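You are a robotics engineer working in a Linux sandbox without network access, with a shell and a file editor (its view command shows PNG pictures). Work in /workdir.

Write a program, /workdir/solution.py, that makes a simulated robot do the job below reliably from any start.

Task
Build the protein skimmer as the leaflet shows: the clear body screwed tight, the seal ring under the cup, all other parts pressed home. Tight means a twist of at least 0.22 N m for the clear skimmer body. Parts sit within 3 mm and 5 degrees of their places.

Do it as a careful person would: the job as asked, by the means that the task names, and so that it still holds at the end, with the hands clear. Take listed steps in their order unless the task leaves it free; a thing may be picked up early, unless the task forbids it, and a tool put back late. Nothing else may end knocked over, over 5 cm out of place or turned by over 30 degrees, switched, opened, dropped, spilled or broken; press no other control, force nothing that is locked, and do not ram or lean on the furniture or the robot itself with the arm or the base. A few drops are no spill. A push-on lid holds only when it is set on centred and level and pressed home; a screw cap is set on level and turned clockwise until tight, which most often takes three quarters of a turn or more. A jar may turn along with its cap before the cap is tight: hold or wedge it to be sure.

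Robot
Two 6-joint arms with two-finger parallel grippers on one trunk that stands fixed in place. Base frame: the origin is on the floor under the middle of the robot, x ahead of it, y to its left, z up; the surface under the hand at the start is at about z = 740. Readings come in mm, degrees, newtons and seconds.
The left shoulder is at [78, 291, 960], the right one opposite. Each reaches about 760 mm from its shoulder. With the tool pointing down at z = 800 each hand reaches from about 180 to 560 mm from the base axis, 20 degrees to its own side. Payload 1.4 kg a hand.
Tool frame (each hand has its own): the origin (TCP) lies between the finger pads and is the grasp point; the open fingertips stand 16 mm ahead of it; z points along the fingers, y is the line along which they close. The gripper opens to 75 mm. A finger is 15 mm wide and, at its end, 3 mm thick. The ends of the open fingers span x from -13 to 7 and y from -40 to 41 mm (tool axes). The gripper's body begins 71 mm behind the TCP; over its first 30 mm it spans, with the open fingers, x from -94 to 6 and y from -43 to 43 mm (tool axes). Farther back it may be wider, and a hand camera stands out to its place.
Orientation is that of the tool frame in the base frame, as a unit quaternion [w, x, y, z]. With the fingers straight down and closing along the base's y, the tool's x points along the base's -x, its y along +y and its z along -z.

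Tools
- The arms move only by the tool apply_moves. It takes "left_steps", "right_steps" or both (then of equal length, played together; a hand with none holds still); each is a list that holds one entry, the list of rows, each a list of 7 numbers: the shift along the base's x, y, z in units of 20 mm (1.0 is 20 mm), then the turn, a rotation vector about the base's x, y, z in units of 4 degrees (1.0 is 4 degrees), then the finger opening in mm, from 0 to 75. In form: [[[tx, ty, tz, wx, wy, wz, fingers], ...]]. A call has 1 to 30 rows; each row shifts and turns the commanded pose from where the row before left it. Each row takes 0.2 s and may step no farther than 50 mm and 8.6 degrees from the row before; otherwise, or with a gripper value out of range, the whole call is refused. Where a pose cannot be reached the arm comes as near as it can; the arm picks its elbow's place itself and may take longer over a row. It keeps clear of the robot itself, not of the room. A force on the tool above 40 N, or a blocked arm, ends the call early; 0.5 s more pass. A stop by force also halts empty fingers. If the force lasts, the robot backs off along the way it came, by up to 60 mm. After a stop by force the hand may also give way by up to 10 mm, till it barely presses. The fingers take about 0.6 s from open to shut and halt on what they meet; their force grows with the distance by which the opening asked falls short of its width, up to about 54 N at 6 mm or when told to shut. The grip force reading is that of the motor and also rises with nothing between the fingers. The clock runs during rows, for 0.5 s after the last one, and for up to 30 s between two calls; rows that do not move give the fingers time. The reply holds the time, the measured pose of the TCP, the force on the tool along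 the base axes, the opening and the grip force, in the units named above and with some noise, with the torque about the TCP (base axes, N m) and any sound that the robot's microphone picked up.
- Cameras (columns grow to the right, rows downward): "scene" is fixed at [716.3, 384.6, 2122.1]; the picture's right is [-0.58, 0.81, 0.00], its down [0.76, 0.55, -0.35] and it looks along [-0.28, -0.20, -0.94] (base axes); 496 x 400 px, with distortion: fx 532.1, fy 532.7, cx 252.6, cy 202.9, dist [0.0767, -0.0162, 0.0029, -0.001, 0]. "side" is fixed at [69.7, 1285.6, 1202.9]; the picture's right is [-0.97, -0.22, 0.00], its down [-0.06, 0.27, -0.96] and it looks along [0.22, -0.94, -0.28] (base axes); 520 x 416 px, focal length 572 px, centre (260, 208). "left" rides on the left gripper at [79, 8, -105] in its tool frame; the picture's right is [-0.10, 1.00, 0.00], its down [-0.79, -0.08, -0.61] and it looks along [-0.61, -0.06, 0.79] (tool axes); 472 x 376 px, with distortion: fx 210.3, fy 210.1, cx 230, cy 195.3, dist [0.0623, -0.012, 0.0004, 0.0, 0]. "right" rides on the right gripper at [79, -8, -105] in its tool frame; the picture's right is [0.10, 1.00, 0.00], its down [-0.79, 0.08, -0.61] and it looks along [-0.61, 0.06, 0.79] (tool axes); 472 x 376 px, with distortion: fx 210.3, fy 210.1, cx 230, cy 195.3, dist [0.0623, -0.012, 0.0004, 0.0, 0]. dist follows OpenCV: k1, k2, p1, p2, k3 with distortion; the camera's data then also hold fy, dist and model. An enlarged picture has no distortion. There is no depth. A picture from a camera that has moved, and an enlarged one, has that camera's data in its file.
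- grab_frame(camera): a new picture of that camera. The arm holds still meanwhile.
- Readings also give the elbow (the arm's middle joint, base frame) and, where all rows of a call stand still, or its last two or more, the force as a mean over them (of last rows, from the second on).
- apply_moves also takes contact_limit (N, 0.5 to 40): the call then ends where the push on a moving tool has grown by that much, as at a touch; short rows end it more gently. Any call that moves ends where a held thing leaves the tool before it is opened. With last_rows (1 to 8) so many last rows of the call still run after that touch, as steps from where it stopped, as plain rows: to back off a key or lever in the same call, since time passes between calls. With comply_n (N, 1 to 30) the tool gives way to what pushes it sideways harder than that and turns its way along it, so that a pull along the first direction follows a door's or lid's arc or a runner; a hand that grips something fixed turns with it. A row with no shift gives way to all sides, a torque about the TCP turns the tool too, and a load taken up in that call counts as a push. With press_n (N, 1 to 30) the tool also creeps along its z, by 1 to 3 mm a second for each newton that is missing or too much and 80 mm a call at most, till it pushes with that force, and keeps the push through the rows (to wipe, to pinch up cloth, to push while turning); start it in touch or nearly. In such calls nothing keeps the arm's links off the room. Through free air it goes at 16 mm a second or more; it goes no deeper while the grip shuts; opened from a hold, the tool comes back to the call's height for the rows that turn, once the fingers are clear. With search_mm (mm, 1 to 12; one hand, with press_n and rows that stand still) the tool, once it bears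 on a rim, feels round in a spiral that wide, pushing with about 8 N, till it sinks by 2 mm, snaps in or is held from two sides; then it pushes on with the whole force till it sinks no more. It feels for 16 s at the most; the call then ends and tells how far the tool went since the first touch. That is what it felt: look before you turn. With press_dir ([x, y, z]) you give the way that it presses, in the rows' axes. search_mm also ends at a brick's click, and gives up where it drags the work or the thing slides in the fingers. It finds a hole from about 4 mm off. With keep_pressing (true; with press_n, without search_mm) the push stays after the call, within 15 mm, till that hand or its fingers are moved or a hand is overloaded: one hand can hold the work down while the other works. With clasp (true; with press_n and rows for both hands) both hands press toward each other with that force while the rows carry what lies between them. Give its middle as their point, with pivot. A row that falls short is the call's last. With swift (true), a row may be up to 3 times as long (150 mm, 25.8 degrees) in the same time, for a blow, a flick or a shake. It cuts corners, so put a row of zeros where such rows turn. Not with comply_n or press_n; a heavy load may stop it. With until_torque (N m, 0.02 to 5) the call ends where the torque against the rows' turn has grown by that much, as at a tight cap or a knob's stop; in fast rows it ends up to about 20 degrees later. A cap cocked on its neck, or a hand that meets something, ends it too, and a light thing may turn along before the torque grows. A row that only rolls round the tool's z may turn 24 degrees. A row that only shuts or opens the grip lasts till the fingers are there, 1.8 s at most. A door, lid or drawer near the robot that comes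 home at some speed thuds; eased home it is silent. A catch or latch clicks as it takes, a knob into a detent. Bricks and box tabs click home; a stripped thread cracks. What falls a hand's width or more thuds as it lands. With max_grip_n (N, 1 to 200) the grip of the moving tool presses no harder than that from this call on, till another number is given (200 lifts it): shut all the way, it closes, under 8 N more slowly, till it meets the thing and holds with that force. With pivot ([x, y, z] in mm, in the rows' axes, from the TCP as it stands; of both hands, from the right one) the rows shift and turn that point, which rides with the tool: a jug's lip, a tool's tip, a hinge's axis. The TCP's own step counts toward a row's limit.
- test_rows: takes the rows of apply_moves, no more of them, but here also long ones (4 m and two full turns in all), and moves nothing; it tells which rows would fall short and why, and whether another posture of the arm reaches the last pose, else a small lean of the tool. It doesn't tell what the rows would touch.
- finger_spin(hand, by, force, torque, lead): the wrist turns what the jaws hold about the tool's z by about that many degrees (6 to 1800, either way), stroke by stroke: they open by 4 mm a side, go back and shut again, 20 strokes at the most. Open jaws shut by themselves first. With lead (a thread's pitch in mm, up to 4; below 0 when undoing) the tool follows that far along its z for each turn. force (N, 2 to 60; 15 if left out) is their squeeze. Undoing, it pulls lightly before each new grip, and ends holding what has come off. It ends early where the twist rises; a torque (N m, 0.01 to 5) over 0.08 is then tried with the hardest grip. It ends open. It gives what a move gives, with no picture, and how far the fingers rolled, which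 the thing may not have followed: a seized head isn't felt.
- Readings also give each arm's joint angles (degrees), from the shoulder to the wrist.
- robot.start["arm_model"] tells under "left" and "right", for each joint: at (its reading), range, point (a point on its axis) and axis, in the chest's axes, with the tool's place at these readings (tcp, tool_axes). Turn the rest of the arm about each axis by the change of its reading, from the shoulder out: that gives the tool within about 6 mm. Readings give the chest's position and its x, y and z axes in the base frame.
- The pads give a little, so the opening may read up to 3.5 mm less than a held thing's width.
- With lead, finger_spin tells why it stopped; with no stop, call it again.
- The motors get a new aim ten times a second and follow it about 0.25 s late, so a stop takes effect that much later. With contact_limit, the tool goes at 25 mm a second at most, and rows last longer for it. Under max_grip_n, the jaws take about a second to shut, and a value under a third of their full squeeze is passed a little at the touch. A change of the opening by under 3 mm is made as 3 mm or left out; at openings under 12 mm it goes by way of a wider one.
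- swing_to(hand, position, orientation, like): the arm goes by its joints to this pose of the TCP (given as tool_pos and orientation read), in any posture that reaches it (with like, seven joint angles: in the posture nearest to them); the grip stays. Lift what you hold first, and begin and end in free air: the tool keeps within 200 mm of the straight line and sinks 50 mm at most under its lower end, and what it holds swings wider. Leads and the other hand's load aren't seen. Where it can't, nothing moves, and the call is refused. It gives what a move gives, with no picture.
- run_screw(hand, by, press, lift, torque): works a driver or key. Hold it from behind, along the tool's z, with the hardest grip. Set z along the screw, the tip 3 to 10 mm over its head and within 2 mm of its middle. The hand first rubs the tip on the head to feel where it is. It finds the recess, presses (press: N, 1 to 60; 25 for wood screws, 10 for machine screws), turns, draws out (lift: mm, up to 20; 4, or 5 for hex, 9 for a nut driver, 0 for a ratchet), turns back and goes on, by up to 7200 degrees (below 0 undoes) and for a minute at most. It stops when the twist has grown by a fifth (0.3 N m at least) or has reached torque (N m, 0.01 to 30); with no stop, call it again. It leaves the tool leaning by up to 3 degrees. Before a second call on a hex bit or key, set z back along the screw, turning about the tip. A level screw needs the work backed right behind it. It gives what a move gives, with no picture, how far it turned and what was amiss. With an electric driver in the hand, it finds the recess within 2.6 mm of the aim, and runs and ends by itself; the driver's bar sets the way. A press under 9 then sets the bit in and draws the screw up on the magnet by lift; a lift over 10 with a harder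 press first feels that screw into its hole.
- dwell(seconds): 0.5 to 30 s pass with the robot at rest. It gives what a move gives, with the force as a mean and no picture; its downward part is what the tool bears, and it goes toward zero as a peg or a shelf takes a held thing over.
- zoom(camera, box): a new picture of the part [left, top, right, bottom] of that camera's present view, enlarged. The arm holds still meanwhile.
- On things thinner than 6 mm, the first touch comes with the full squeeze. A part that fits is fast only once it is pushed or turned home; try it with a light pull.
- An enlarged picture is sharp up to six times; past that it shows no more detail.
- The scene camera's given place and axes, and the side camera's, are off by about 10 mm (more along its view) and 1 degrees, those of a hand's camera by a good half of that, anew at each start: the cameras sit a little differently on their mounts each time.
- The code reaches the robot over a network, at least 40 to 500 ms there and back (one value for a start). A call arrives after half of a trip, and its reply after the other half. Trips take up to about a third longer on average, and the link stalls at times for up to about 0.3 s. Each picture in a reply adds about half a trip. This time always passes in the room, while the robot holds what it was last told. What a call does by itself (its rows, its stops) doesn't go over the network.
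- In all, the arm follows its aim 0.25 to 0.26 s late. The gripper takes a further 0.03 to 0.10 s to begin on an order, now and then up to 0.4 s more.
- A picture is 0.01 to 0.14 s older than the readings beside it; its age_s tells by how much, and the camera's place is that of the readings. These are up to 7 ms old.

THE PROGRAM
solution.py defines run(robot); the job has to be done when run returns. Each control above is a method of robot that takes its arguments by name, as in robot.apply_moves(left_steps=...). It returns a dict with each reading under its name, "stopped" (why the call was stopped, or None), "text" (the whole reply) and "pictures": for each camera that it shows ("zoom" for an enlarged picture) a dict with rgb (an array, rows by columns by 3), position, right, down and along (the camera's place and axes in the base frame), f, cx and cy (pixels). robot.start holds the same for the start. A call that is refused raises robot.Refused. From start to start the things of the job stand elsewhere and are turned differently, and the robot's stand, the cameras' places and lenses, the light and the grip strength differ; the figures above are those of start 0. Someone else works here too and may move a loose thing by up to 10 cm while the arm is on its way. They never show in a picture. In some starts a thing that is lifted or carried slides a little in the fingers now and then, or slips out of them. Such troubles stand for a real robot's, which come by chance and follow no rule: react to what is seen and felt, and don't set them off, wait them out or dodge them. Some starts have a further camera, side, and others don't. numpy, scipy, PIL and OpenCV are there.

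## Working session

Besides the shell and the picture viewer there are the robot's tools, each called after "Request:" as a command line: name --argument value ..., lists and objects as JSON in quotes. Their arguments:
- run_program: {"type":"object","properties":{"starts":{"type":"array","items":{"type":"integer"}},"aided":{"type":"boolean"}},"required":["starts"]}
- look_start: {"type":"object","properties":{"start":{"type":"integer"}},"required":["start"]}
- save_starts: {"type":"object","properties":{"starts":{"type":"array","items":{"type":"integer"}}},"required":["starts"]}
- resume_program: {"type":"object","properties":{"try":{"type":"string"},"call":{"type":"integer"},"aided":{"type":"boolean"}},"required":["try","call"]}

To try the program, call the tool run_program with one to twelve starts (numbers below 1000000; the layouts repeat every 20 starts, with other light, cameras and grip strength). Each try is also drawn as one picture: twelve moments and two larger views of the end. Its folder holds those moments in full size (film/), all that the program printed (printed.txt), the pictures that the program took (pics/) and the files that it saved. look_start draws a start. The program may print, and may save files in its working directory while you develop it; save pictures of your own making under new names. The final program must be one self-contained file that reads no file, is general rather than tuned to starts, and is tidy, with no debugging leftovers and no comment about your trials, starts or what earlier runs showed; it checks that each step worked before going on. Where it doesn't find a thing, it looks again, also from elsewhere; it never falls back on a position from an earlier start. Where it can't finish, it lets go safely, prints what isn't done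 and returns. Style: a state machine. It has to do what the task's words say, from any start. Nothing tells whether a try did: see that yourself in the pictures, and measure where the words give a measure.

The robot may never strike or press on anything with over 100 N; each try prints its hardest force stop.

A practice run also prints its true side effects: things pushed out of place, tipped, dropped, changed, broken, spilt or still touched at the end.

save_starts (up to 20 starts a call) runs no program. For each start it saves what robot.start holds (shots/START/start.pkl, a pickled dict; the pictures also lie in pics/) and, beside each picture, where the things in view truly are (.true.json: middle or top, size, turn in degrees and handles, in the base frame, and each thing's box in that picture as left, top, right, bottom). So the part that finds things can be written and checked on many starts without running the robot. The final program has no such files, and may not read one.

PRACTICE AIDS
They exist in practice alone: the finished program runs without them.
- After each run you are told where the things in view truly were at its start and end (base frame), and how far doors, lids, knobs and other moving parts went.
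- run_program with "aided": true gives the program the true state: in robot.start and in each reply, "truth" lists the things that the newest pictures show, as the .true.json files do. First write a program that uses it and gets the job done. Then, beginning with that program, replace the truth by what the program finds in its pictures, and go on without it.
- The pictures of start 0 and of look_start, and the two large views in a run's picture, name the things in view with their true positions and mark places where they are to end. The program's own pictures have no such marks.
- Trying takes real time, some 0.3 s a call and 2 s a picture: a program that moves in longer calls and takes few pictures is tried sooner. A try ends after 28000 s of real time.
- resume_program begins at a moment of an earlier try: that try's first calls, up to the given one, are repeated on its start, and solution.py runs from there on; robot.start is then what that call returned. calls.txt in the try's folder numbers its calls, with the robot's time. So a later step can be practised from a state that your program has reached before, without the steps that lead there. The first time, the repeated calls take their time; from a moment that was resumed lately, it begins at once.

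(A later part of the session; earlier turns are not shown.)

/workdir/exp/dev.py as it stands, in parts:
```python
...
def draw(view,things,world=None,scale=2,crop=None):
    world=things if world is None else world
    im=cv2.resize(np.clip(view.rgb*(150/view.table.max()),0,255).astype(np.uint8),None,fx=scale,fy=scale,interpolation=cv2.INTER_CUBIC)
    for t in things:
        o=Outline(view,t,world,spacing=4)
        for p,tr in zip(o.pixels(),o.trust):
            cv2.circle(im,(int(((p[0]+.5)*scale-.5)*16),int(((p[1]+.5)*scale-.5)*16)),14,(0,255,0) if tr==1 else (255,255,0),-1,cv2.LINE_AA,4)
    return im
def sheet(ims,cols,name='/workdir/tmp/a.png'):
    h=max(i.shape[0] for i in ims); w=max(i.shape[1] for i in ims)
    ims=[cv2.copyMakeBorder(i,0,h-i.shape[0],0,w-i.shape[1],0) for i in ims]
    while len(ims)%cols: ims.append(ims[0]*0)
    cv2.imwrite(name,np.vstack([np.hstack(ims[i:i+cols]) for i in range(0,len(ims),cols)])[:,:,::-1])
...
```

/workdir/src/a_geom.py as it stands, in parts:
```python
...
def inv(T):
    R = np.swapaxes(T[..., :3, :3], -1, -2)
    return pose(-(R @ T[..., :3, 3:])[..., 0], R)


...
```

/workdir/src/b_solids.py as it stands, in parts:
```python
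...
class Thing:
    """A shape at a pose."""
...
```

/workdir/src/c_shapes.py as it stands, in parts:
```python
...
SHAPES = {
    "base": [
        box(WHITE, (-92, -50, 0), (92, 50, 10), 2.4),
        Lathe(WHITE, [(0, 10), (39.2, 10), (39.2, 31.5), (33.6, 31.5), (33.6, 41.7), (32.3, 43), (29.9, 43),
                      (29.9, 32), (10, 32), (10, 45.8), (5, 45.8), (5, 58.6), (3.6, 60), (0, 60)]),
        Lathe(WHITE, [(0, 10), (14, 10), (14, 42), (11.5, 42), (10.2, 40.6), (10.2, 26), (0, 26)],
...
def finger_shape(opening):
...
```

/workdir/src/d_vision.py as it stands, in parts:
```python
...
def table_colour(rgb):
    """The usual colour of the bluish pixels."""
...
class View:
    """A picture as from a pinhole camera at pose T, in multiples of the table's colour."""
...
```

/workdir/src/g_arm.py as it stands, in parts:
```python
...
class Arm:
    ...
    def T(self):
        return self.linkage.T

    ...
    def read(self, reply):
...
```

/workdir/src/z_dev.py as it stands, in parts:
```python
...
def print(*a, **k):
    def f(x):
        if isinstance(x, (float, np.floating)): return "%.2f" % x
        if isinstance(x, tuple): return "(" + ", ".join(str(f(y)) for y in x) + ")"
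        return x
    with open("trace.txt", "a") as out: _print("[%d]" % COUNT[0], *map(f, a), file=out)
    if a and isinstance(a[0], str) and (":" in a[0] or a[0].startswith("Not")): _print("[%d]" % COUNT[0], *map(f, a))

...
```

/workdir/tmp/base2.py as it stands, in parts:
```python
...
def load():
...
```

Request:
run_program --starts '[6,14,0]' --aided true

```text
start 6: the program ran to its end; ended at 206 s after 125 calls; force stops 0; side effects: none; picture: runs/012_start6/film.png
truly, at the start (base frame, mm): skimmer base middle [345.0, 33.0, 773.0], turned 20.0 degrees; black seal ring middle [536.0, -41.0, 761.0], turned -106.0 degrees; red bubble plate middle [493.0, 236.0, 750.0], turned -112.0 degrees; clear skimmer body middle [328.0, 257.0, 773.0], turned -17.0 degrees; collection cup middle [483.0, -254.0, 771.0], turned 136.0 degrees; red cup lid middle [275.0, -295.0, 753.0], turned 154.0 degrees; grey drain pipe middle [498.0, 501.0, 797.0], turned -115.0 degrees; red level knob middle [285.0, 170.0, 754.0], turned 5.0 degrees; blue air tube middle [514.0, -119.0, 800.0], turned -106.0 degrees; white air muffler middle [280.0, -136.0, 753.0], turned -93.0 degrees; skimmer parts holder middle [528.0, -69.0, 754.0], turned -106.0 degrees; leaflet middle [721.0, 171.0, 873.0], turned -94.0 degrees
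truly, at the end (base frame, mm): skimmer base middle [345.0, 33.0, 773.0], turned 20.0 degrees; black seal ring middle [536.0, -41.0, 761.0], turned -106.0 degrees; red bubble plate middle [345.0, 33.0, 798.0], turned -152.0 degrees; clear skimmer body middle [287.0, 300.0, 771.0], turned 35.0 degrees; collection cup middle [483.0, -254.0, 771.0], turned 136.0 degrees; red cup lid middle [275.0, -295.0, 753.0], turned 154.0 degrees; grey drain pipe middle [498.0, 501.0, 797.0], turned -115.0 degrees; red level knob middle [285.0, 170.0, 754.0], turned 5.0 degrees; blue air tube middle [514.0, -119.0, 800.0], turned -106.0 degrees; white air muffler middle [280.0, -136.0, 753.0], turned -93.0 degrees
[125] set_down: the body is not where it was
wall 244 cpu 59 calls 125

start 14: the program ran to its end; ended at 145 s after 115 calls; force stops 0; side effects: none; picture: runs/012_start14/film.png
truly, at the start (base frame, mm): skimmer base middle [379.0, -73.0, 773.0], turned 118.0 degrees; black seal ring middle [490.0, -277.0, 761.0], turned -95.0 degrees; red bubble plate middle [442.0, 105.0, 750.0], turned 33.0 degrees; clear skimmer body middle [590.0, 346.0, 773.0], turned -113.0 degrees; collection cup middle [357.0, -410.0, 771.0], turned 176.0 degrees; red cup lid middle [589.0, -237.0, 753.0], turned -87.0 degrees; grey drain pipe middle [405.0, 335.0, 797.0], turned -87.0 degrees; red level knob middle [543.0, -30.0, 754.0], turned -100.0 degrees; blue air tube middle [482.0, -359.0, 800.0], turned -95.0 degrees; white air muffler middle [440.0, -473.0, 753.0], turned -160.0 degrees; skimmer parts holder middle [487.0, -307.0, 754.0], turned -95.0 degrees
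truly, at the end (base frame, mm): skimmer base middle [379.0, -73.0, 773.0], turned 118.0 degrees; black seal ring middle [490.0, -277.0, 761.0], turned -95.0 degrees; red bubble plate middle [379.0, -73.0, 798.0], turned 18.0 degrees; clear skimmer body middle [590.0, 346.0, 773.0], turned -113.0 degrees; collection cup middle [357.0, -410.0, 771.0], turned 176.0 degrees; red cup lid middle [589.0, -237.0, 753.0], turned -87.0 degrees; grey drain pipe middle [405.0, 335.0, 797.0], turned -87.0 degrees; red level knob middle [543.0, -30.0, 754.0], turned -100.0 degrees; blue air tube middle [482.0, -359.0, 800.0], turned -95.0 degrees; white air muffler middle [440.0, -473.0, 753.0], turned -160.0 degrees; leaflet middle [786.0, 40.0, 873.0], turned -97.0 degrees
[115] reach: the body is not where it was
wall 177 cpu 42 calls 115

start 0: the program ran to its end; ended at 162 s after 133 calls; force stops 0; side effects: sk body is still touched; picture: runs/012_start0/film.png
truly, at the start (base frame, mm): skimmer base middle [318.0, 15.0, 773.0], turned 107.0 degrees; black seal ring middle [300.0, -207.0, 761.0], turned -100.0 degrees; red bubble plate middle [460.0, 475.0, 750.0], turned 32.0 degrees; clear skimmer body middle [448.0, 303.0, 773.0], turned 153.0 degrees; collection cup middle [495.0, -257.0, 771.0], turned 131.0 degrees; red cup lid middle [540.0, -17.0, 753.0], turned 115.0 degrees; grey drain pipe middle [319.0, 405.0, 797.0], turned -96.0 degrees; red level knob middle [460.0, 125.0, 754.0], turned -117.0 degrees; blue air tube middle [285.0, -287.0, 800.0], turned -100.0 degrees; white air muffler middle [449.0, -391.0, 753.0], turned 36.0 degrees; skimmer parts holder middle [295.0, -236.0, 754.0], turned -100.0 degrees
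truly, at the end (base frame, mm): skimmer base middle [317.0, 15.0, 773.0], turned 107.0 degrees; black seal ring middle [300.0, -207.0, 761.0], turned -100.0 degrees; red bubble plate middle [317.0, 15.0, 798.0], turned -34.0 degrees; clear skimmer body middle [448.0, 303.0, 773.0], turned 153.0 degrees; collection cup middle [495.0, -257.0, 771.0], turned 131.0 degrees; red cup lid middle [540.0, -17.0, 753.0], turned 115.0 degrees; grey drain pipe middle [319.0, 405.0, 797.0], turned -96.0 degrees; red level knob middle [460.0, 125.0, 754.0], turned -117.0 degrees; blue air tube middle [285.0, -287.0, 800.0], turned -100.0 degrees; white air muffler middle [449.0, -391.0, 753.0], turned 36.0 degrees; skimmer parts holder middle [295.0, -236.0, 754.0], turned -100.0 degrees
[133] grasp: the fingers have missed the body
wall 212 cpu 46 calls 133
```

```bash
cd /workdir && sed -n '/== choose/,$p' runs/012_start6/trace.txt | cut -c1-170
```

```text
[47] == choose   wall 86 cpu 32
[47] == reach plate left wall 105 cpu 51
[48]    ~ apply l 16 t106 [489.2 227.5 847.6] F [-9.9  1.7  0.5] M [-0.04  0.06 -0.03] w 35.00 0.00  
[49]    o glance left body 0.59/0/22/2.2; base 0.66/0/54/1.1; holder 0.99/1/43/1.6; pipe-; plate 0.97/1/72/1.4; tube-; ring 0.74/1/72/1.0; cup-; knob-; lid-; muffler-
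[50]    o look left plate 0.92/2/301/1.5
[51]    ~ apply l 1 t108 [496.7 226.1 810.5] F [ 2.  -0.3  0.5] M [-0.05  0.02  0.02] w 35.00 0.10  
[52]    o look left plate 0.92/1/306/1.1
[53]    ~ apply l 4 t110 [495.4 228.  787.5] F [-0.1  1.2  1.4] M [ 0.06  0.01 -0.02] w 35.00 0.00  
[54]    ~ apply l 4 t112 [494.4 234.6 788.2] F [-4.8  0.8  0.8] M [ 0.   -0.05 -0.02] w 35.00 0.00  
[55]    ~ apply l 4 t113 [495.9 238.  789.4] F [-1.  -0.2  1.7] M [ 0.04 -0.01 -0.03] w 35.00 0.00  
[56]    o look left plate 0.90/1/307/1.6
[57]    ~ apply l 4 t115 [493.9 237.1 760.9] F [-0.5  0.6  1.3] M [ 0.04  0.   -0.04] w 35.00 0.00  
[58]    o look left plate 0.80/1/306/1.0
[58] == grasp plate left wall 122 cpu 51
[59]    ~ apply l 2 t117 [493.7 237.1 761. ] F [-2.1  1.   2.4] M [ 0.08 -0.05 -0.02] w 15.70 54.10  
[60]    ~ apply l 8 t120 [492.3 236.6 797.6] F [-1.  -0.6 -2.3] M [ 0.01 -0.04  0.01] w 15.70 53.90  
[61]    o look left fingers 0.88/1/106/0.5; plate 1.00/0/81/0.4
[61] == line_up plate left wall 128 cpu 52
[62]    ~ apply l 12 t124 [357.1  37.9 843. ] F [-1.6  0.9  1.3] M [0.01 0.04 0.01] w 15.70 54.50  
[63]    o look left fingers 0.86/0/105/0.5; plate 0.95/0/81/0.2
[64]    o look left base 0.68/2/591/2.9
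[65]    ~ apply r 16 t129 [249.6 -47.8 921.5] F [2.2 2.5 0.5] M [0.01 0.03 0.04] w 74.90 0.00  
[66]    o glance right base 0.60/1/255/3.8; holder 0.96/1/87/1.9; body 0.67/0/107/0.9; tube 0.95/0/38/0.4; lid-; muffler-; plate 0.95/0/48/0.4; cup-; pipe 0.97/1/36/2.4; 
[67]    o look left base 0.70/0/564/0.4; plate 0.93/0/134/0.4
[68]    o look right base 0.53/3/529/0.8; plate 0.93/0/123/0.2
[69]    ~ apply l 4 t132 [354.   38.7 826.2] F [-2.7  2.6  0.8] M [-0.04  0.02 -0.03] w 15.70 54.00  
[70]    ~ apply l 4 t134 [348.3  40.9 825.6] F [ 0.8 -0.2  0.9] M [-0.05  0.06 -0.03] w 15.70 53.70  
[71]    ~ apply l 4 t136 [347.7  40.6 826.4] F [ 2.3 -0.9 -0.7] M [ 0.02  0.06 -0.01] w 15.70 54.00  
[72]    ~ apply l 4 t137 [348.6  39.5 828.9] F [ 2.2 -1.4  0.9] M [ 0.01  0.09 -0.04] w 15.70 53.80  
[73]    o look left base 0.53/1/130/1.0; plate 0.78/1/407/0.3
[74]    o look right base 0.47/5/647/1.4; plate 0.67/2/306/0.8
[75]    ~ apply l 4 t140 [348.8  40.2 829.6] F [ 0.7 -1.6  0.8] M [ 0.02 -0.03 -0.03] w 15.70 53.50  
[76]    ~ apply l 4 t142 [348.2  40.2 827.2] F [0.7 1.2 0.7] M [ 0.03 -0.04 -0.02] w 15.70 54.20  
[77]    o look left base!missing 0.41/1/123/0.6; plate 0.78/0/384/0.1
[78]    o look right base 0.49/1/648/0.9; plate 0.67/1/305/0.2
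[78]    truth [346.0, 33.0, 814.0] 0 -152.00 [804.0, 825.0] base [345.0, 33.0, 773.0] 20.00 0
[78] == press plate left wall 167 cpu 53
[79]    ~ apply l 9 t146 [347.8  39.5 812. ] F [ 3.4 -2.3  3.3] M [0.05 0.04 0.  ] w 15.70 54.10  
[79] entered (0.50, 1.82, 0.16)
[80]    o look left base!missing 0.34/1/129/0.7; plate 0.68/0/367/0.1
[81]    o look right base!missing 0.44/1/594/1.0; plate 0.55/0/297/0.2
[81] seen (0.47, 1.69, 0.16)
[82]    ~ apply l 3 t148 [347.6  39.4 811.4] F [-0.6  1.   9.9] M [-0.07 -0.12 -0.03] w 15.70 54.00  
[82] force 10 (0.66, 1.02, 0.10)
[83]    o look left base!missing 0.36/1/134/0.4; plate 0.68/0/367/0.1
[84]    o look right base 0.47/1/588/0.9; plate 0.57/1/291/0.5
[84] seen (0.53, 1.42, 0.11)
[85]    ~ apply l 3 t151 [347.   40.3 809.7] F [ 1.6 -2.4 20.9] M [ 0.32 -0.15 -0.01] w 15.70 54.10  {'heard': 'snap'}
[85] force 20 (1.20, -0.24, 0.11)
[86]    o look left base!missing 0.28/4/175/0.8; plate 0.67/0/361/0.2
[87]    o look right base!missing 0.43/1/593/0.6; plate 0.49/10/282/1.2
[87] seen (0.34, -0.07, 0.08)
[88]    ~ apply l 3 t154 [345.1  41.6 807.8] F [ 2.5 -0.5 29.4] M [-0.18 -0.32  0.  ] w 15.70 54.00  
[88] force 30.00 (2.87, -2.11, 0.72)
[89]    o look left base!missing 0.08/4/247/1.0; plate 0.68/0/349/0.3
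[90]    o look right base!missing 0.42/1/596/0.8; plate!missing 0.22/10/263/2.2
[90] seen (3.12, -2.19, 0.83)
[91]    ~ apply l 1 t156 [345.   41.5 808.2] F [ 3.  -1.5 27.8] M [ 0.26  0.13 -0.03] w 15.70 54.10  
[91] force 30.00 (3.02, -1.67, 0.43)
[92]    o look left base!missing 0.08/7/180/1.6; plate 0.69/0/353/0.0
[93]    o look right base!missing 0.41/1/602/0.9; plate!missing 0.32/29/263/3.0
[93] seen (3.01, -1.65, 0.67)
[94]    ~ apply l 8 t160 [347.3  39.8 810.6] F [ 2.6 -1.3  1.5] M [ 0.21  0.28 -0.03] w 15.70 53.50  
[94]    truth [345.0, 33.0, 798.0] 0 -152.00 [788.0, 808.0] base [345.0, 33.0, 773.0] 20.00 0
[94] == release plate left wall 204 cpu 55
[95]    ~ apply l 2 t161 [346.3  38.  810.7] F [ 3.  -1.5  0. ] M [ 0.06 -0.01 -0.02] w 35.00 0.00  
[96]    ~ apply l 8 t163 [345.4  37.8 854.1] F [-0.8  0.1 -2.2] M [ 0.01  0.   -0.01] w 35.00 0.00  
[97]    o look left base 0.69/0/625/0.6; plate 0.83/0/154/1.2
[98]    o look right base 0.47/0/531/0.2; plate 0.75/0/175/0.4
[99]    o look left base!missing 0.36/1/470/0.9; plate 0.66/1/429/0.8
[100]    o look right base 0.56/1/670/1.0; plate 0.71/1/378/0.5
[100] released plate (0.06, 0.22, 0.08)
[100]    truth [345.0, 33.0, 798.0] 0 -152.00 [788.0, 808.0] base [345.0, 33.0, 773.0] 20.00 0
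[100] == choose plate left wall 210 cpu 55
[100] == reach body left wall 214 cpu 59
[101]    ~ apply r 16 t173 [ 148.4 -519.9 1018.2] F [-0.7  1.7 -1. ] M [0.02 0.02 0.05] w 74.90 0.10  
[102]    ~ apply l 5 t175 [377.1 235.9 850.8] F [ 2.8 -0.2  0.6] M [-0.01  0.03  0.  ] w 53.90 0.00  
[103]    o glance left body 0.56/0/152/0.6; base 0.69/1/161/1.3; pipe-; holder 0.87/0/52/0.9; tube 0.88/0/36/0.7; plate 0.92/0/72/0.4; knob 0.88/0/42/0.5; ring-; cup 0.74
[104]    o look left body 0.63/0/331/0.3
[105]    ~ apply l 1 t177 [379.9 236.3 818.3] F [ 0.2 -0.5  1.2] M [0.01 0.03 0.04] w 53.90 0.10  
[106]    o look left body 0.59/1/308/1.0
[107]    ~ apply l 4 t179 [375.9 238.9 795.5] F [-3.7  0.2  2. ] M [ 0.07 -0.04 -0.02] w 53.90 0.00  
[108]    ~ apply l 4 t181 [384.5 241.1 796.5] F [0.5 0.6 1.3] M [ 0.08  0.02 -0.06] w 53.90 0.10  
[109]    ~ apply l 4 t183 [382.7 243.1 794.6] F [-4.2  0.6  1.6] M [ 0.03 -0.05 -0.01] w 53.90 0.10  
[110]    o look left body 0.53/1/280/0.7
[111]    ~ apply l 4 t185 [384.2 242.3 768.1] F [0.2 0.3 0.5] M [ 0.06  0.02 -0.02] w 53.90 0.10  
[112]    o look left body 0.40/0/261/0.2
[112] == grasp body left wall 226 cpu 59
[113]    ~ apply l 2 t187 [383.8 242.2 767.8] F [-1.7  0.9  1.7] M [ 0.03  0.04 -0.02] w 37.10 54.20  
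[114]    ~ apply l 8 t190 [385.3 241.8 806.8] F [-0.1  0.3 -3. ] M [-0.01 -0.1  -0.04] w 37.10 53.90  
[115]    o look left fingers 0.87/0/84/0.4; body 0.45/0/251/0.4
[115] == set_down body left wall 230 cpu 59
[116]    ~ apply l 14 t194 [280.  350.7 797.6] F [ 1.7 -2.  -1. ] M [ 0.04  0.   -0.04] w 37.10 53.50  
[117]    o look left fingers 0.86/0/84/0.3; body 0.38/0/250/0.3
[118]    o glance left body 0.37/0/241/0.3; base-; pipe 0.89/1/32/4.5; holder-; tube-; plate-; knob-; ring-; cup-; lid-; muffler-
[119]    ~ apply l 4 t196 [278.7 352.6 773.3] F [0.4 1.6 0.5] M [0.01 0.   0.02] w 37.10 54.20  
[120]    ~ apply l 4 t198 [280.7 353.8 776.6] F [ 0.3 -2.1  1.2] M [0.07 0.06 0.04] w 37.10 53.60  
[121]    ~ apply l 4 t200 [280.9 353.2 777.3] F [0.7 0.8 0.3] M [0.05 0.07 0.02] w 37.10 54.00  
[122]    ~ apply l 7 t202 [278.9 352.5 766.5] F [-1.1 -1.7  1.9] M [-0.05  0.03  0.02] w 37.10 53.50  
[123]    ~ apply l 2 t203 [279.  352.3 766.5] F [-0.7  0.1  2.1] M [ 0.01  0.01 -0.01] w 53.20 0.10  
[124]    ~ apply l 8 t206 [282.6 350.5 814.5] F [-0.4 -0.1 -2.8] M [ 0.03 -0.01 -0.02] w 53.20 0.10  
[125]    o look left body!missing 0.27/3/301/5.0
[125] set_down: the body is not where it was
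```

```bash
cd /workdir && cat >> exp/dev.py <<'E'
def run_log(run): return pickle.load(open(f'/workdir/runs/{run}/log.pkl','rb'))
def load_picture(run,log,call):
    n,name,kw,rep=[c for c in log['calls'] if c[0]==call][0]
    key,p=list(rep['pictures'].items())[0]; p=dict(p)
    f=glob.glob(f'/workdir/runs/{run}/pics/{call:03d}_*.png')[0]
    p['rgb']=cv2.imread(f)[:,:,::-1].copy(); return kw['camera'],p
def start_table(run,cam,_c={}):
    if (run,cam) not in _c:
        s=run.split('start')[1]; f=sorted(glob.glob(f'/workdir/runs/*_start{s}/pics/000_{cam}.png'))[0]
        _c[run,cam]=table_colour(cv2.imread(f)[:,:,::-1].copy())
    return _c[run,cam]
def load_view(run,log,call):
    cam,p=load_picture(run,log,call); v=View(p,start_table(run,cam))
    S=[s for s in log['sights'] if s['call']==call]
    if S: v.T=S[0]['C']
    return cam,v,S
def overlay(run,log,call,scale=1.5,raw=False):
    cam,v,S=load_view(run,log,call); things=[]
    for s in S:
        if s['group']: continue
        things.append(Thing(finger_shape(s['width']) if s['part']=='fingers' else SHAPES[s['part']],v.T@inv(s['C'])@s['T']))
    im=draw(v,[] if raw else things,things,scale)
    cv2.putText(im,f'{call} {cam} '+' '.join('%s %.2f'%(s['part'],s['support']) for s in S[:3]),(4,16),0,0.5,(255,255,0),1,cv2.LINE_AA)
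    return im
E
cat > tmp/ov.py <<'E'
exec(open('/workdir/exp/dev.py').read())
run=sys.argv[1]; log=run_log(run); ims=[]
sc=float(os.environ.get('SC',1.5))
for a in sys.argv[2:]:
    ims.append(overlay(run,log,int(a.rstrip('r')),sc,a.endswith('r')))
sheet(ims,int(os.environ.get('COLS',2 if len(ims)<=4 else 3)))
E
export OMP_NUM_THREADS=1; SC=2 python3 tmp/ov.py 012_start6 74 77 64 99
```

```text
Traceback (most recent call last):
  File "/workdir/tmp/ov.py", line 5, in <module>
    ims.append(overlay(run,log,int(a.rstrip('r')),sc,a.endswith('r')))
               ~~~~~~~^^^^^^^^^^^^^^^^^^^^^^^^^^^^^^^^^^^^^^^^^^^^^^^
  File "<string>", line 95, in overlay
  File "<string>", line 90, in load_view
  File "<string>", line 82, in load_picture
IndexError: list index out of range
```

View /workdir/tmp/a.png

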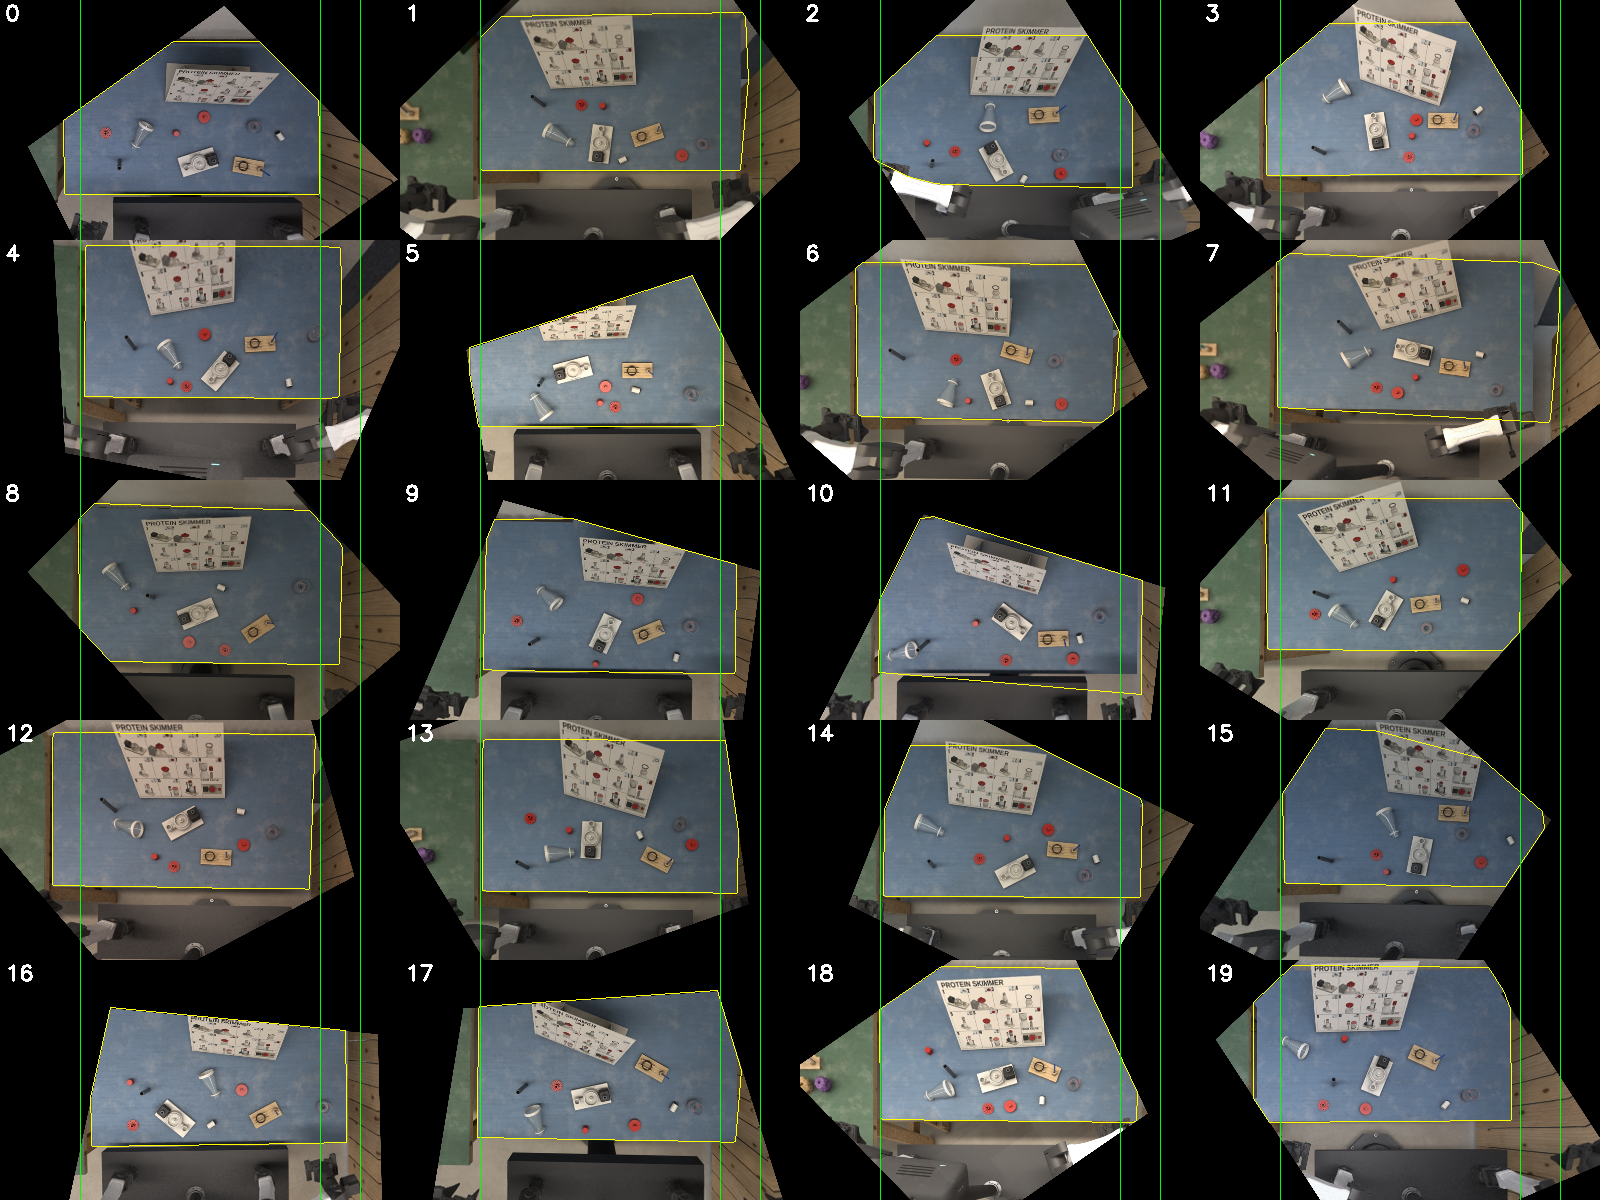

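```bash
cd /workdir && ls runs/012_start6/pics | grep png | tr '\n' ' '; du -sh runs/012_start6/*
```

```text
000_left.png 000_right.png 000_scene.png 000_side.png 006_zoom.png 007_zoom.png 008_zoom.png 009_zoom.png 010_zoom.png 011_zoom.png 012_zoom.png 013_zoom.png 014_scene.png 015_zoom.png 016_zoom.png 018_zoom.png 019_zoom.png 020_zoom.png 021_zoom.png 023_zoom.png 024_zoom.png 026_zoom.png 027_zoom.png 028_zoom.png 029_zoom.png 031_zoom.png 032_zoom.png 034_left.png 037_left.png 039_left.png 042_left.png 045_zoom.png 046_zoom.png 048_right.png 051_right.png 053_right.png 056_right.png 061_left.png 062_zoom.png 064_zoom.png 069_zoom.png 071_zoom.png 075_zoom.png 077_zoom.png 078_zoom.png 081_right.png 082_zoom.png 083_zoom.png 089_zoom.png 090_zoom.png 093_zoom.png 094_zoom.png 097_zoom.png 098_zoom.png 100_zoom.png 101_zoom.png 103_zoom.png 104_zoom.png 107_zoom.png 108_zoom.png 110_zoom.png 111_zoom.png 116_zoom.png 117_zoom.png 118_zoom.png 119_zoom.png 123_left.png 124_zoom.png 126_zoom.png 131_zoom.png 133_zoom.png 136_zoom.png 139_zoom.png 140_left.png 148_zoom.png 4.0K	runs/012_start6/calls.txt
2.7M	runs/012_start6/film
1.3M	runs/012_start6/film.png
3.0M	runs/012_start6/log.pkl
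17M	runs/012_start6/pics
4.0K	runs/012_start6/printed.txt
104K	runs/012_start6/solution.py
12K	runs/012_start6/trace.txt
```

```bash
cd /workdir && head -20 runs/012_start6/calls.txt; tail -3 runs/012_start6/calls.txt; head -8 runs/012_start6/trace.txt | cut -c1-150; python3 - <<'E'
import pickle
L=pickle.load(open('/workdir/runs/012_start6/log.pkl','rb'))
print(L['calls'][0][3]['text'][:1500]); print([c[3]['text'] for c in L['calls'] if c[0]==85])
E
```

```text
1 3.0 s apply_moves
2 4.0 s swing_to
3 5.8 s apply_moves
4 6.8 s swing_to
5 7.1 s zoom
6 7.6 s zoom
7 8.0 s zoom
8 8.5 s zoom
9 9.0 s zoom
10 9.4 s zoom
11 9.9 s zoom
12 10.3 s zoom
13 10.8 s grab_frame
14 13.1 s zoom
15 16.8 s zoom
16 18.9 s zoom
17 19.4 s zoom
18 19.8 s zoom
19 32.2 s zoom
20 37.0 s zoom
123 203.3 s apply_moves
124 205.8 s apply_moves
125 206.1 s zoom
[0] == survey   wall 0 cpu 0
[1]    ~ apply l 11 t3 [ 149.7  523.2 1019.6] F [1.3 1.7 1.3] M [0.   0.04 0.02] w 74.90 0.00  
[2]    ~ swing l 0 t4 [ 150.1  522.9 1020.1] F [0.9 3.5 2.6] M [ 0.04  0.04 -0.01] w 74.90 0.10  
[3]    ~ apply r 5 t6 [ 149.7 -522.  1020.1] F [1.3 1.2 0.3] M [-0.06  0.03 -0.04] w 74.90 0.10  
[4]    ~ swing r 0 t7 [ 149.9 -522.  1020. ] F [ 0.3 -1.1  2. ] M [-0.05  0.01 -0.04] w 74.90 0.00  
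[14]    o look scene leaflet 0.77/1/329/2.1
[15]    o look scene base 0.79/0/706/2.3
[16]    o look scene holder 0.97/0/290/0.4
time_s: 3.0
left_tool_pos: [149.7, 523.2, 1019.6]
left_orientation: [0.184, 0.129, 0.974, -0.023]
left_ft_force: [1.3, 1.7, 1.3]
left_ft_torque: [0.0, 0.04, 0.02]
left_width: 74.9
left_grasp_force: 0.0
left_joint angles: [-72.8, -6.9, 0.0, 100.9, 84.9, 68.7, -87.6]
left_elbow: [56.8, 288.9, 1222.0]
right_tool_pos: [285.3, -429.3, 966.5]
right_orientation: [-0.001, 0.001, 1.0, -0.006]
right_ft_force: [0.4, -0.1, -0.1]
right_ft_torque: [-0.01, 0.0, -0.03]
right_width: 74.9
right_grasp_force: 0.0
right_joint angles: [-25.3, 5.7, 0.0, 101.7, 72.5, 90.7, -25.2]
right_elbow: [101.9, -320.0, 1223.1]
left joints allow a turn about the tool's z of: [20.0, -220.0]
chest position: [-0.1, 0.1, 960.0]
chest axes: [[1.0, 0.0, 0.0], [0.0, 1.0, 0.0], [0.0, 0.0, 1.0]]
["time_s: 150.9\nleft_tool_pos: [347.0, 40.3, 809.7]\nleft_orientation: [-0.03, 0.355, 0.934, 0.006]\nleft_ft_force: [1.6, -2.4, 20.9]\nleft_ft_torque: [0.32, -0.15, -0.01]\nleft_width: 15.7\nleft_grasp_force: 54.1\nleft_joint angles: [41.9, 46.7, 0.0, 79.1, 57.8, 89.4, 0.3]\nleft_elbow: [217.9, 158.1, 1140.9]\nright_tool_pos: [249.5, -47.8, 921.4]\nright_orientation: [0.381, -0.367, 0.834, 0.158]\nright_ft_force: [1.5, 2.6, -0.2]\nright_ft_torque: [-0.04, 0.02, 0.02]\nright_width: 74.9\nright_grasp_force: 0.0\nright_joint angles: [56.3, -19.5, 0.0, 145.4, 5.8, 97.5, 5.3]\nright_elbow: [22.0, -356.8, 1208.8]\nleft joints allow a turn about the tool's z of: [120.0, -120.0]\nchest position: [-0.3, -0.0, 960.0]\nchest axes: [[1.0, 0.0, 0.0002], [0.0, 1.0, 0.0001], [-0.0002, -0.0001, 1.0]]\nheard: snap"]
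```

```bash
cd /workdir && python3 - <<'E'
s=open('exp/dev.py').read()
s=s.replace("""    f=glob.glob(f'/workdir/runs/{run}/pics/{call:03d}_*.png')[0]
""","""    fs=sorted(glob.glob(f'/workdir/runs/{run}/pics/*.png'),key=lambda f:int(os.path.basename(f).split('_')[0]))
    f=fs[-sum(1 for c in log['calls'] if c[0]>=call and c[3]['pictures'])]
""")
open('exp/dev.py','w').write(s)
E
export OMP_NUM_THREADS=1; SC=2 python3 tmp/ov.py 012_start6 74 77 64 99
```

```text
(no output)
```

View /workdir/tmp/a.png

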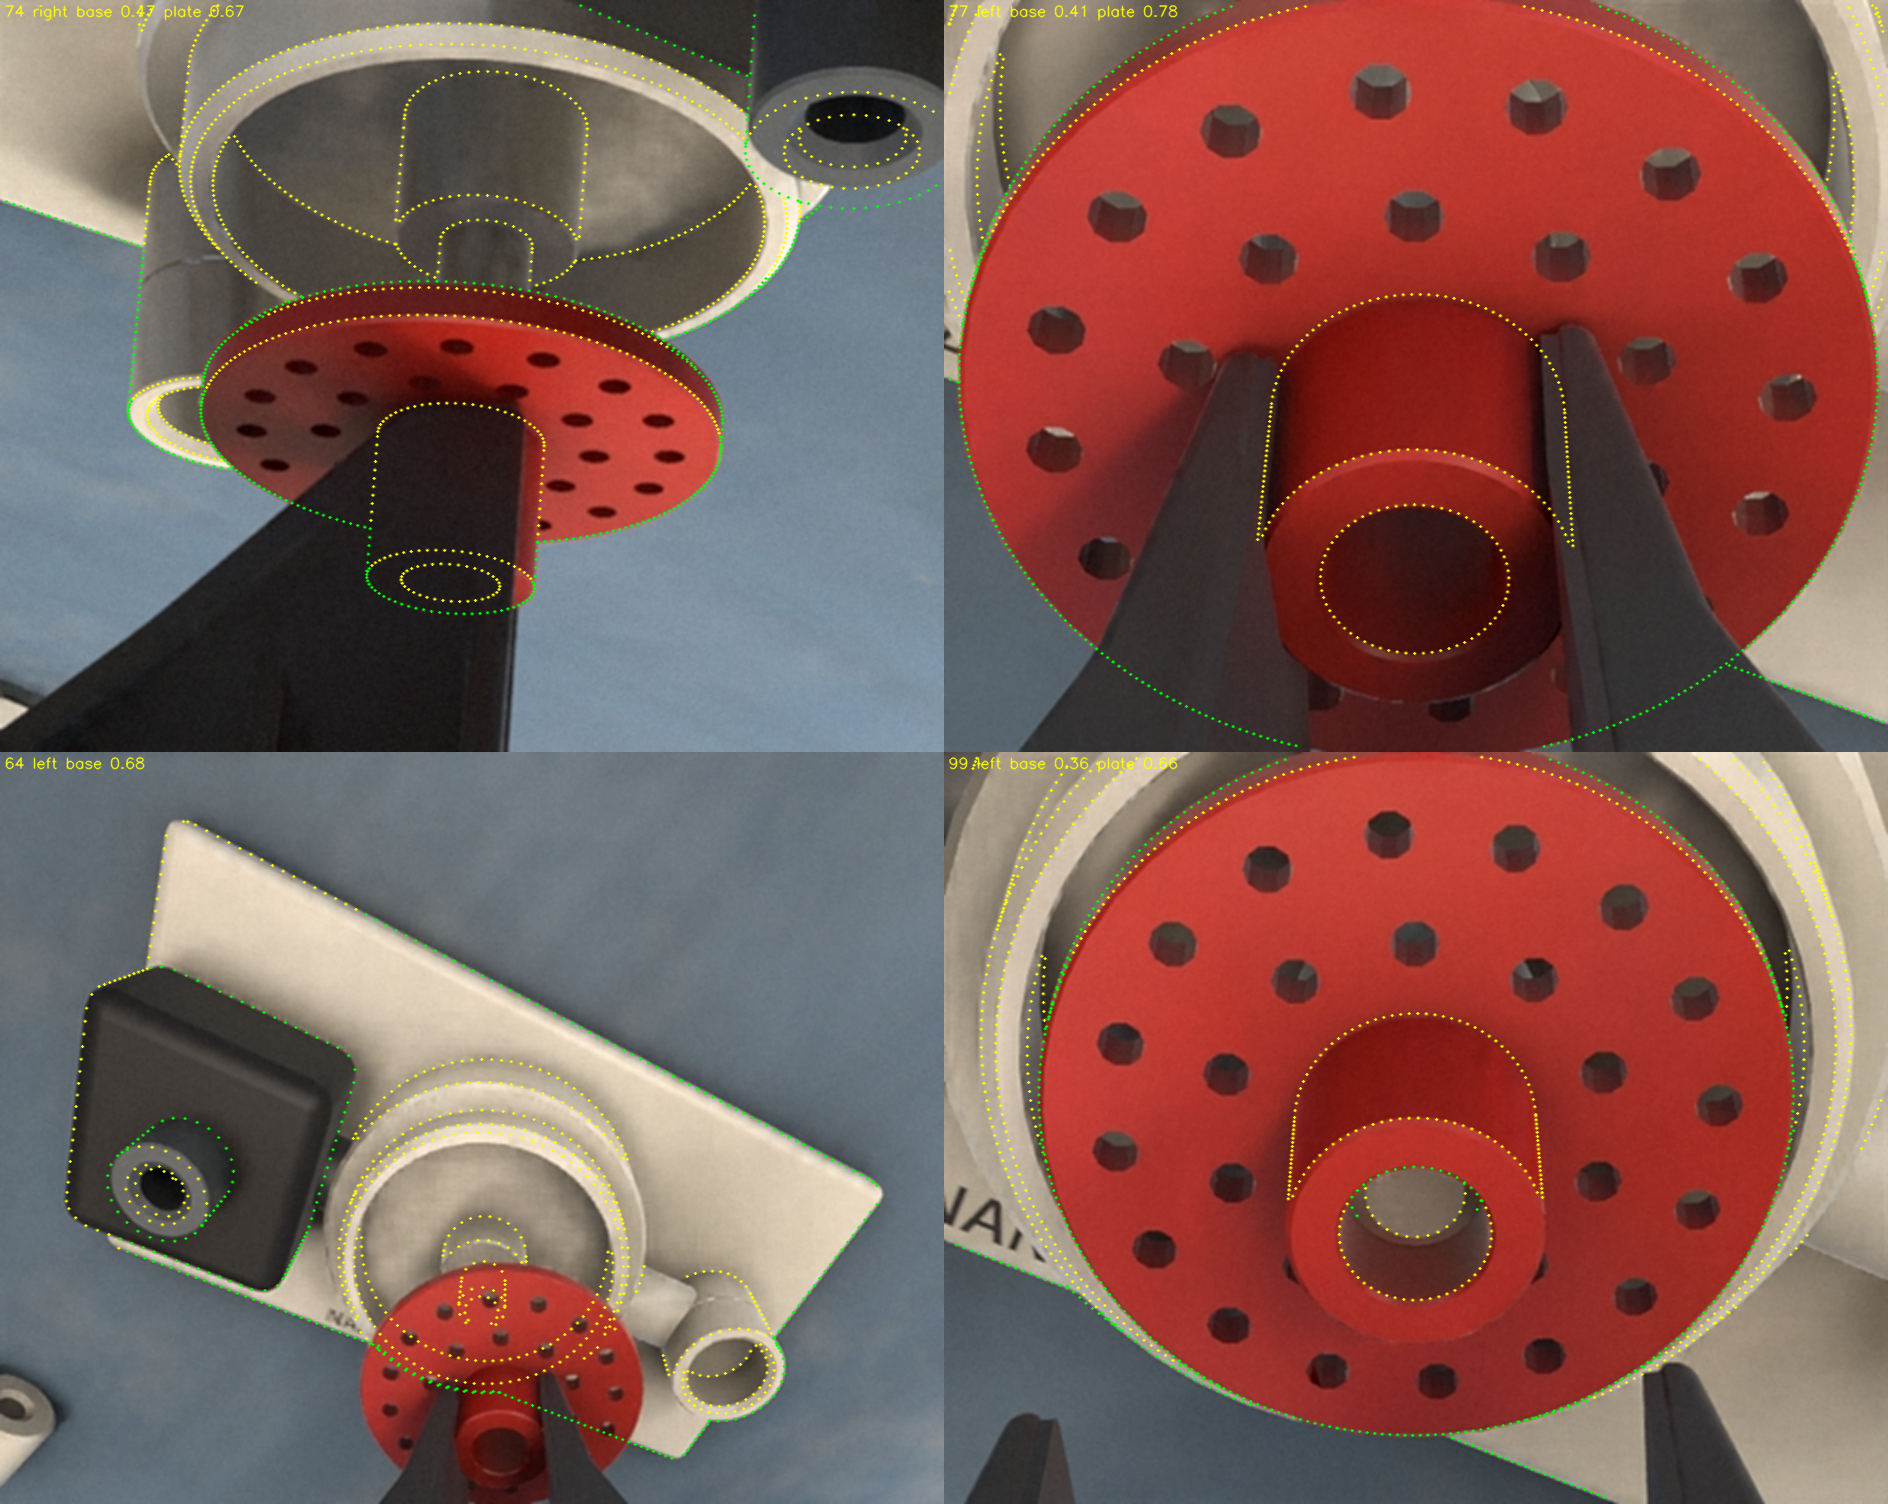

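```bash
cd /workdir && export OMP_NUM_THREADS=1; SC=2 python3 tmp/ov.py 012_start6 104 112 117 125
```

```text
(no output)
```

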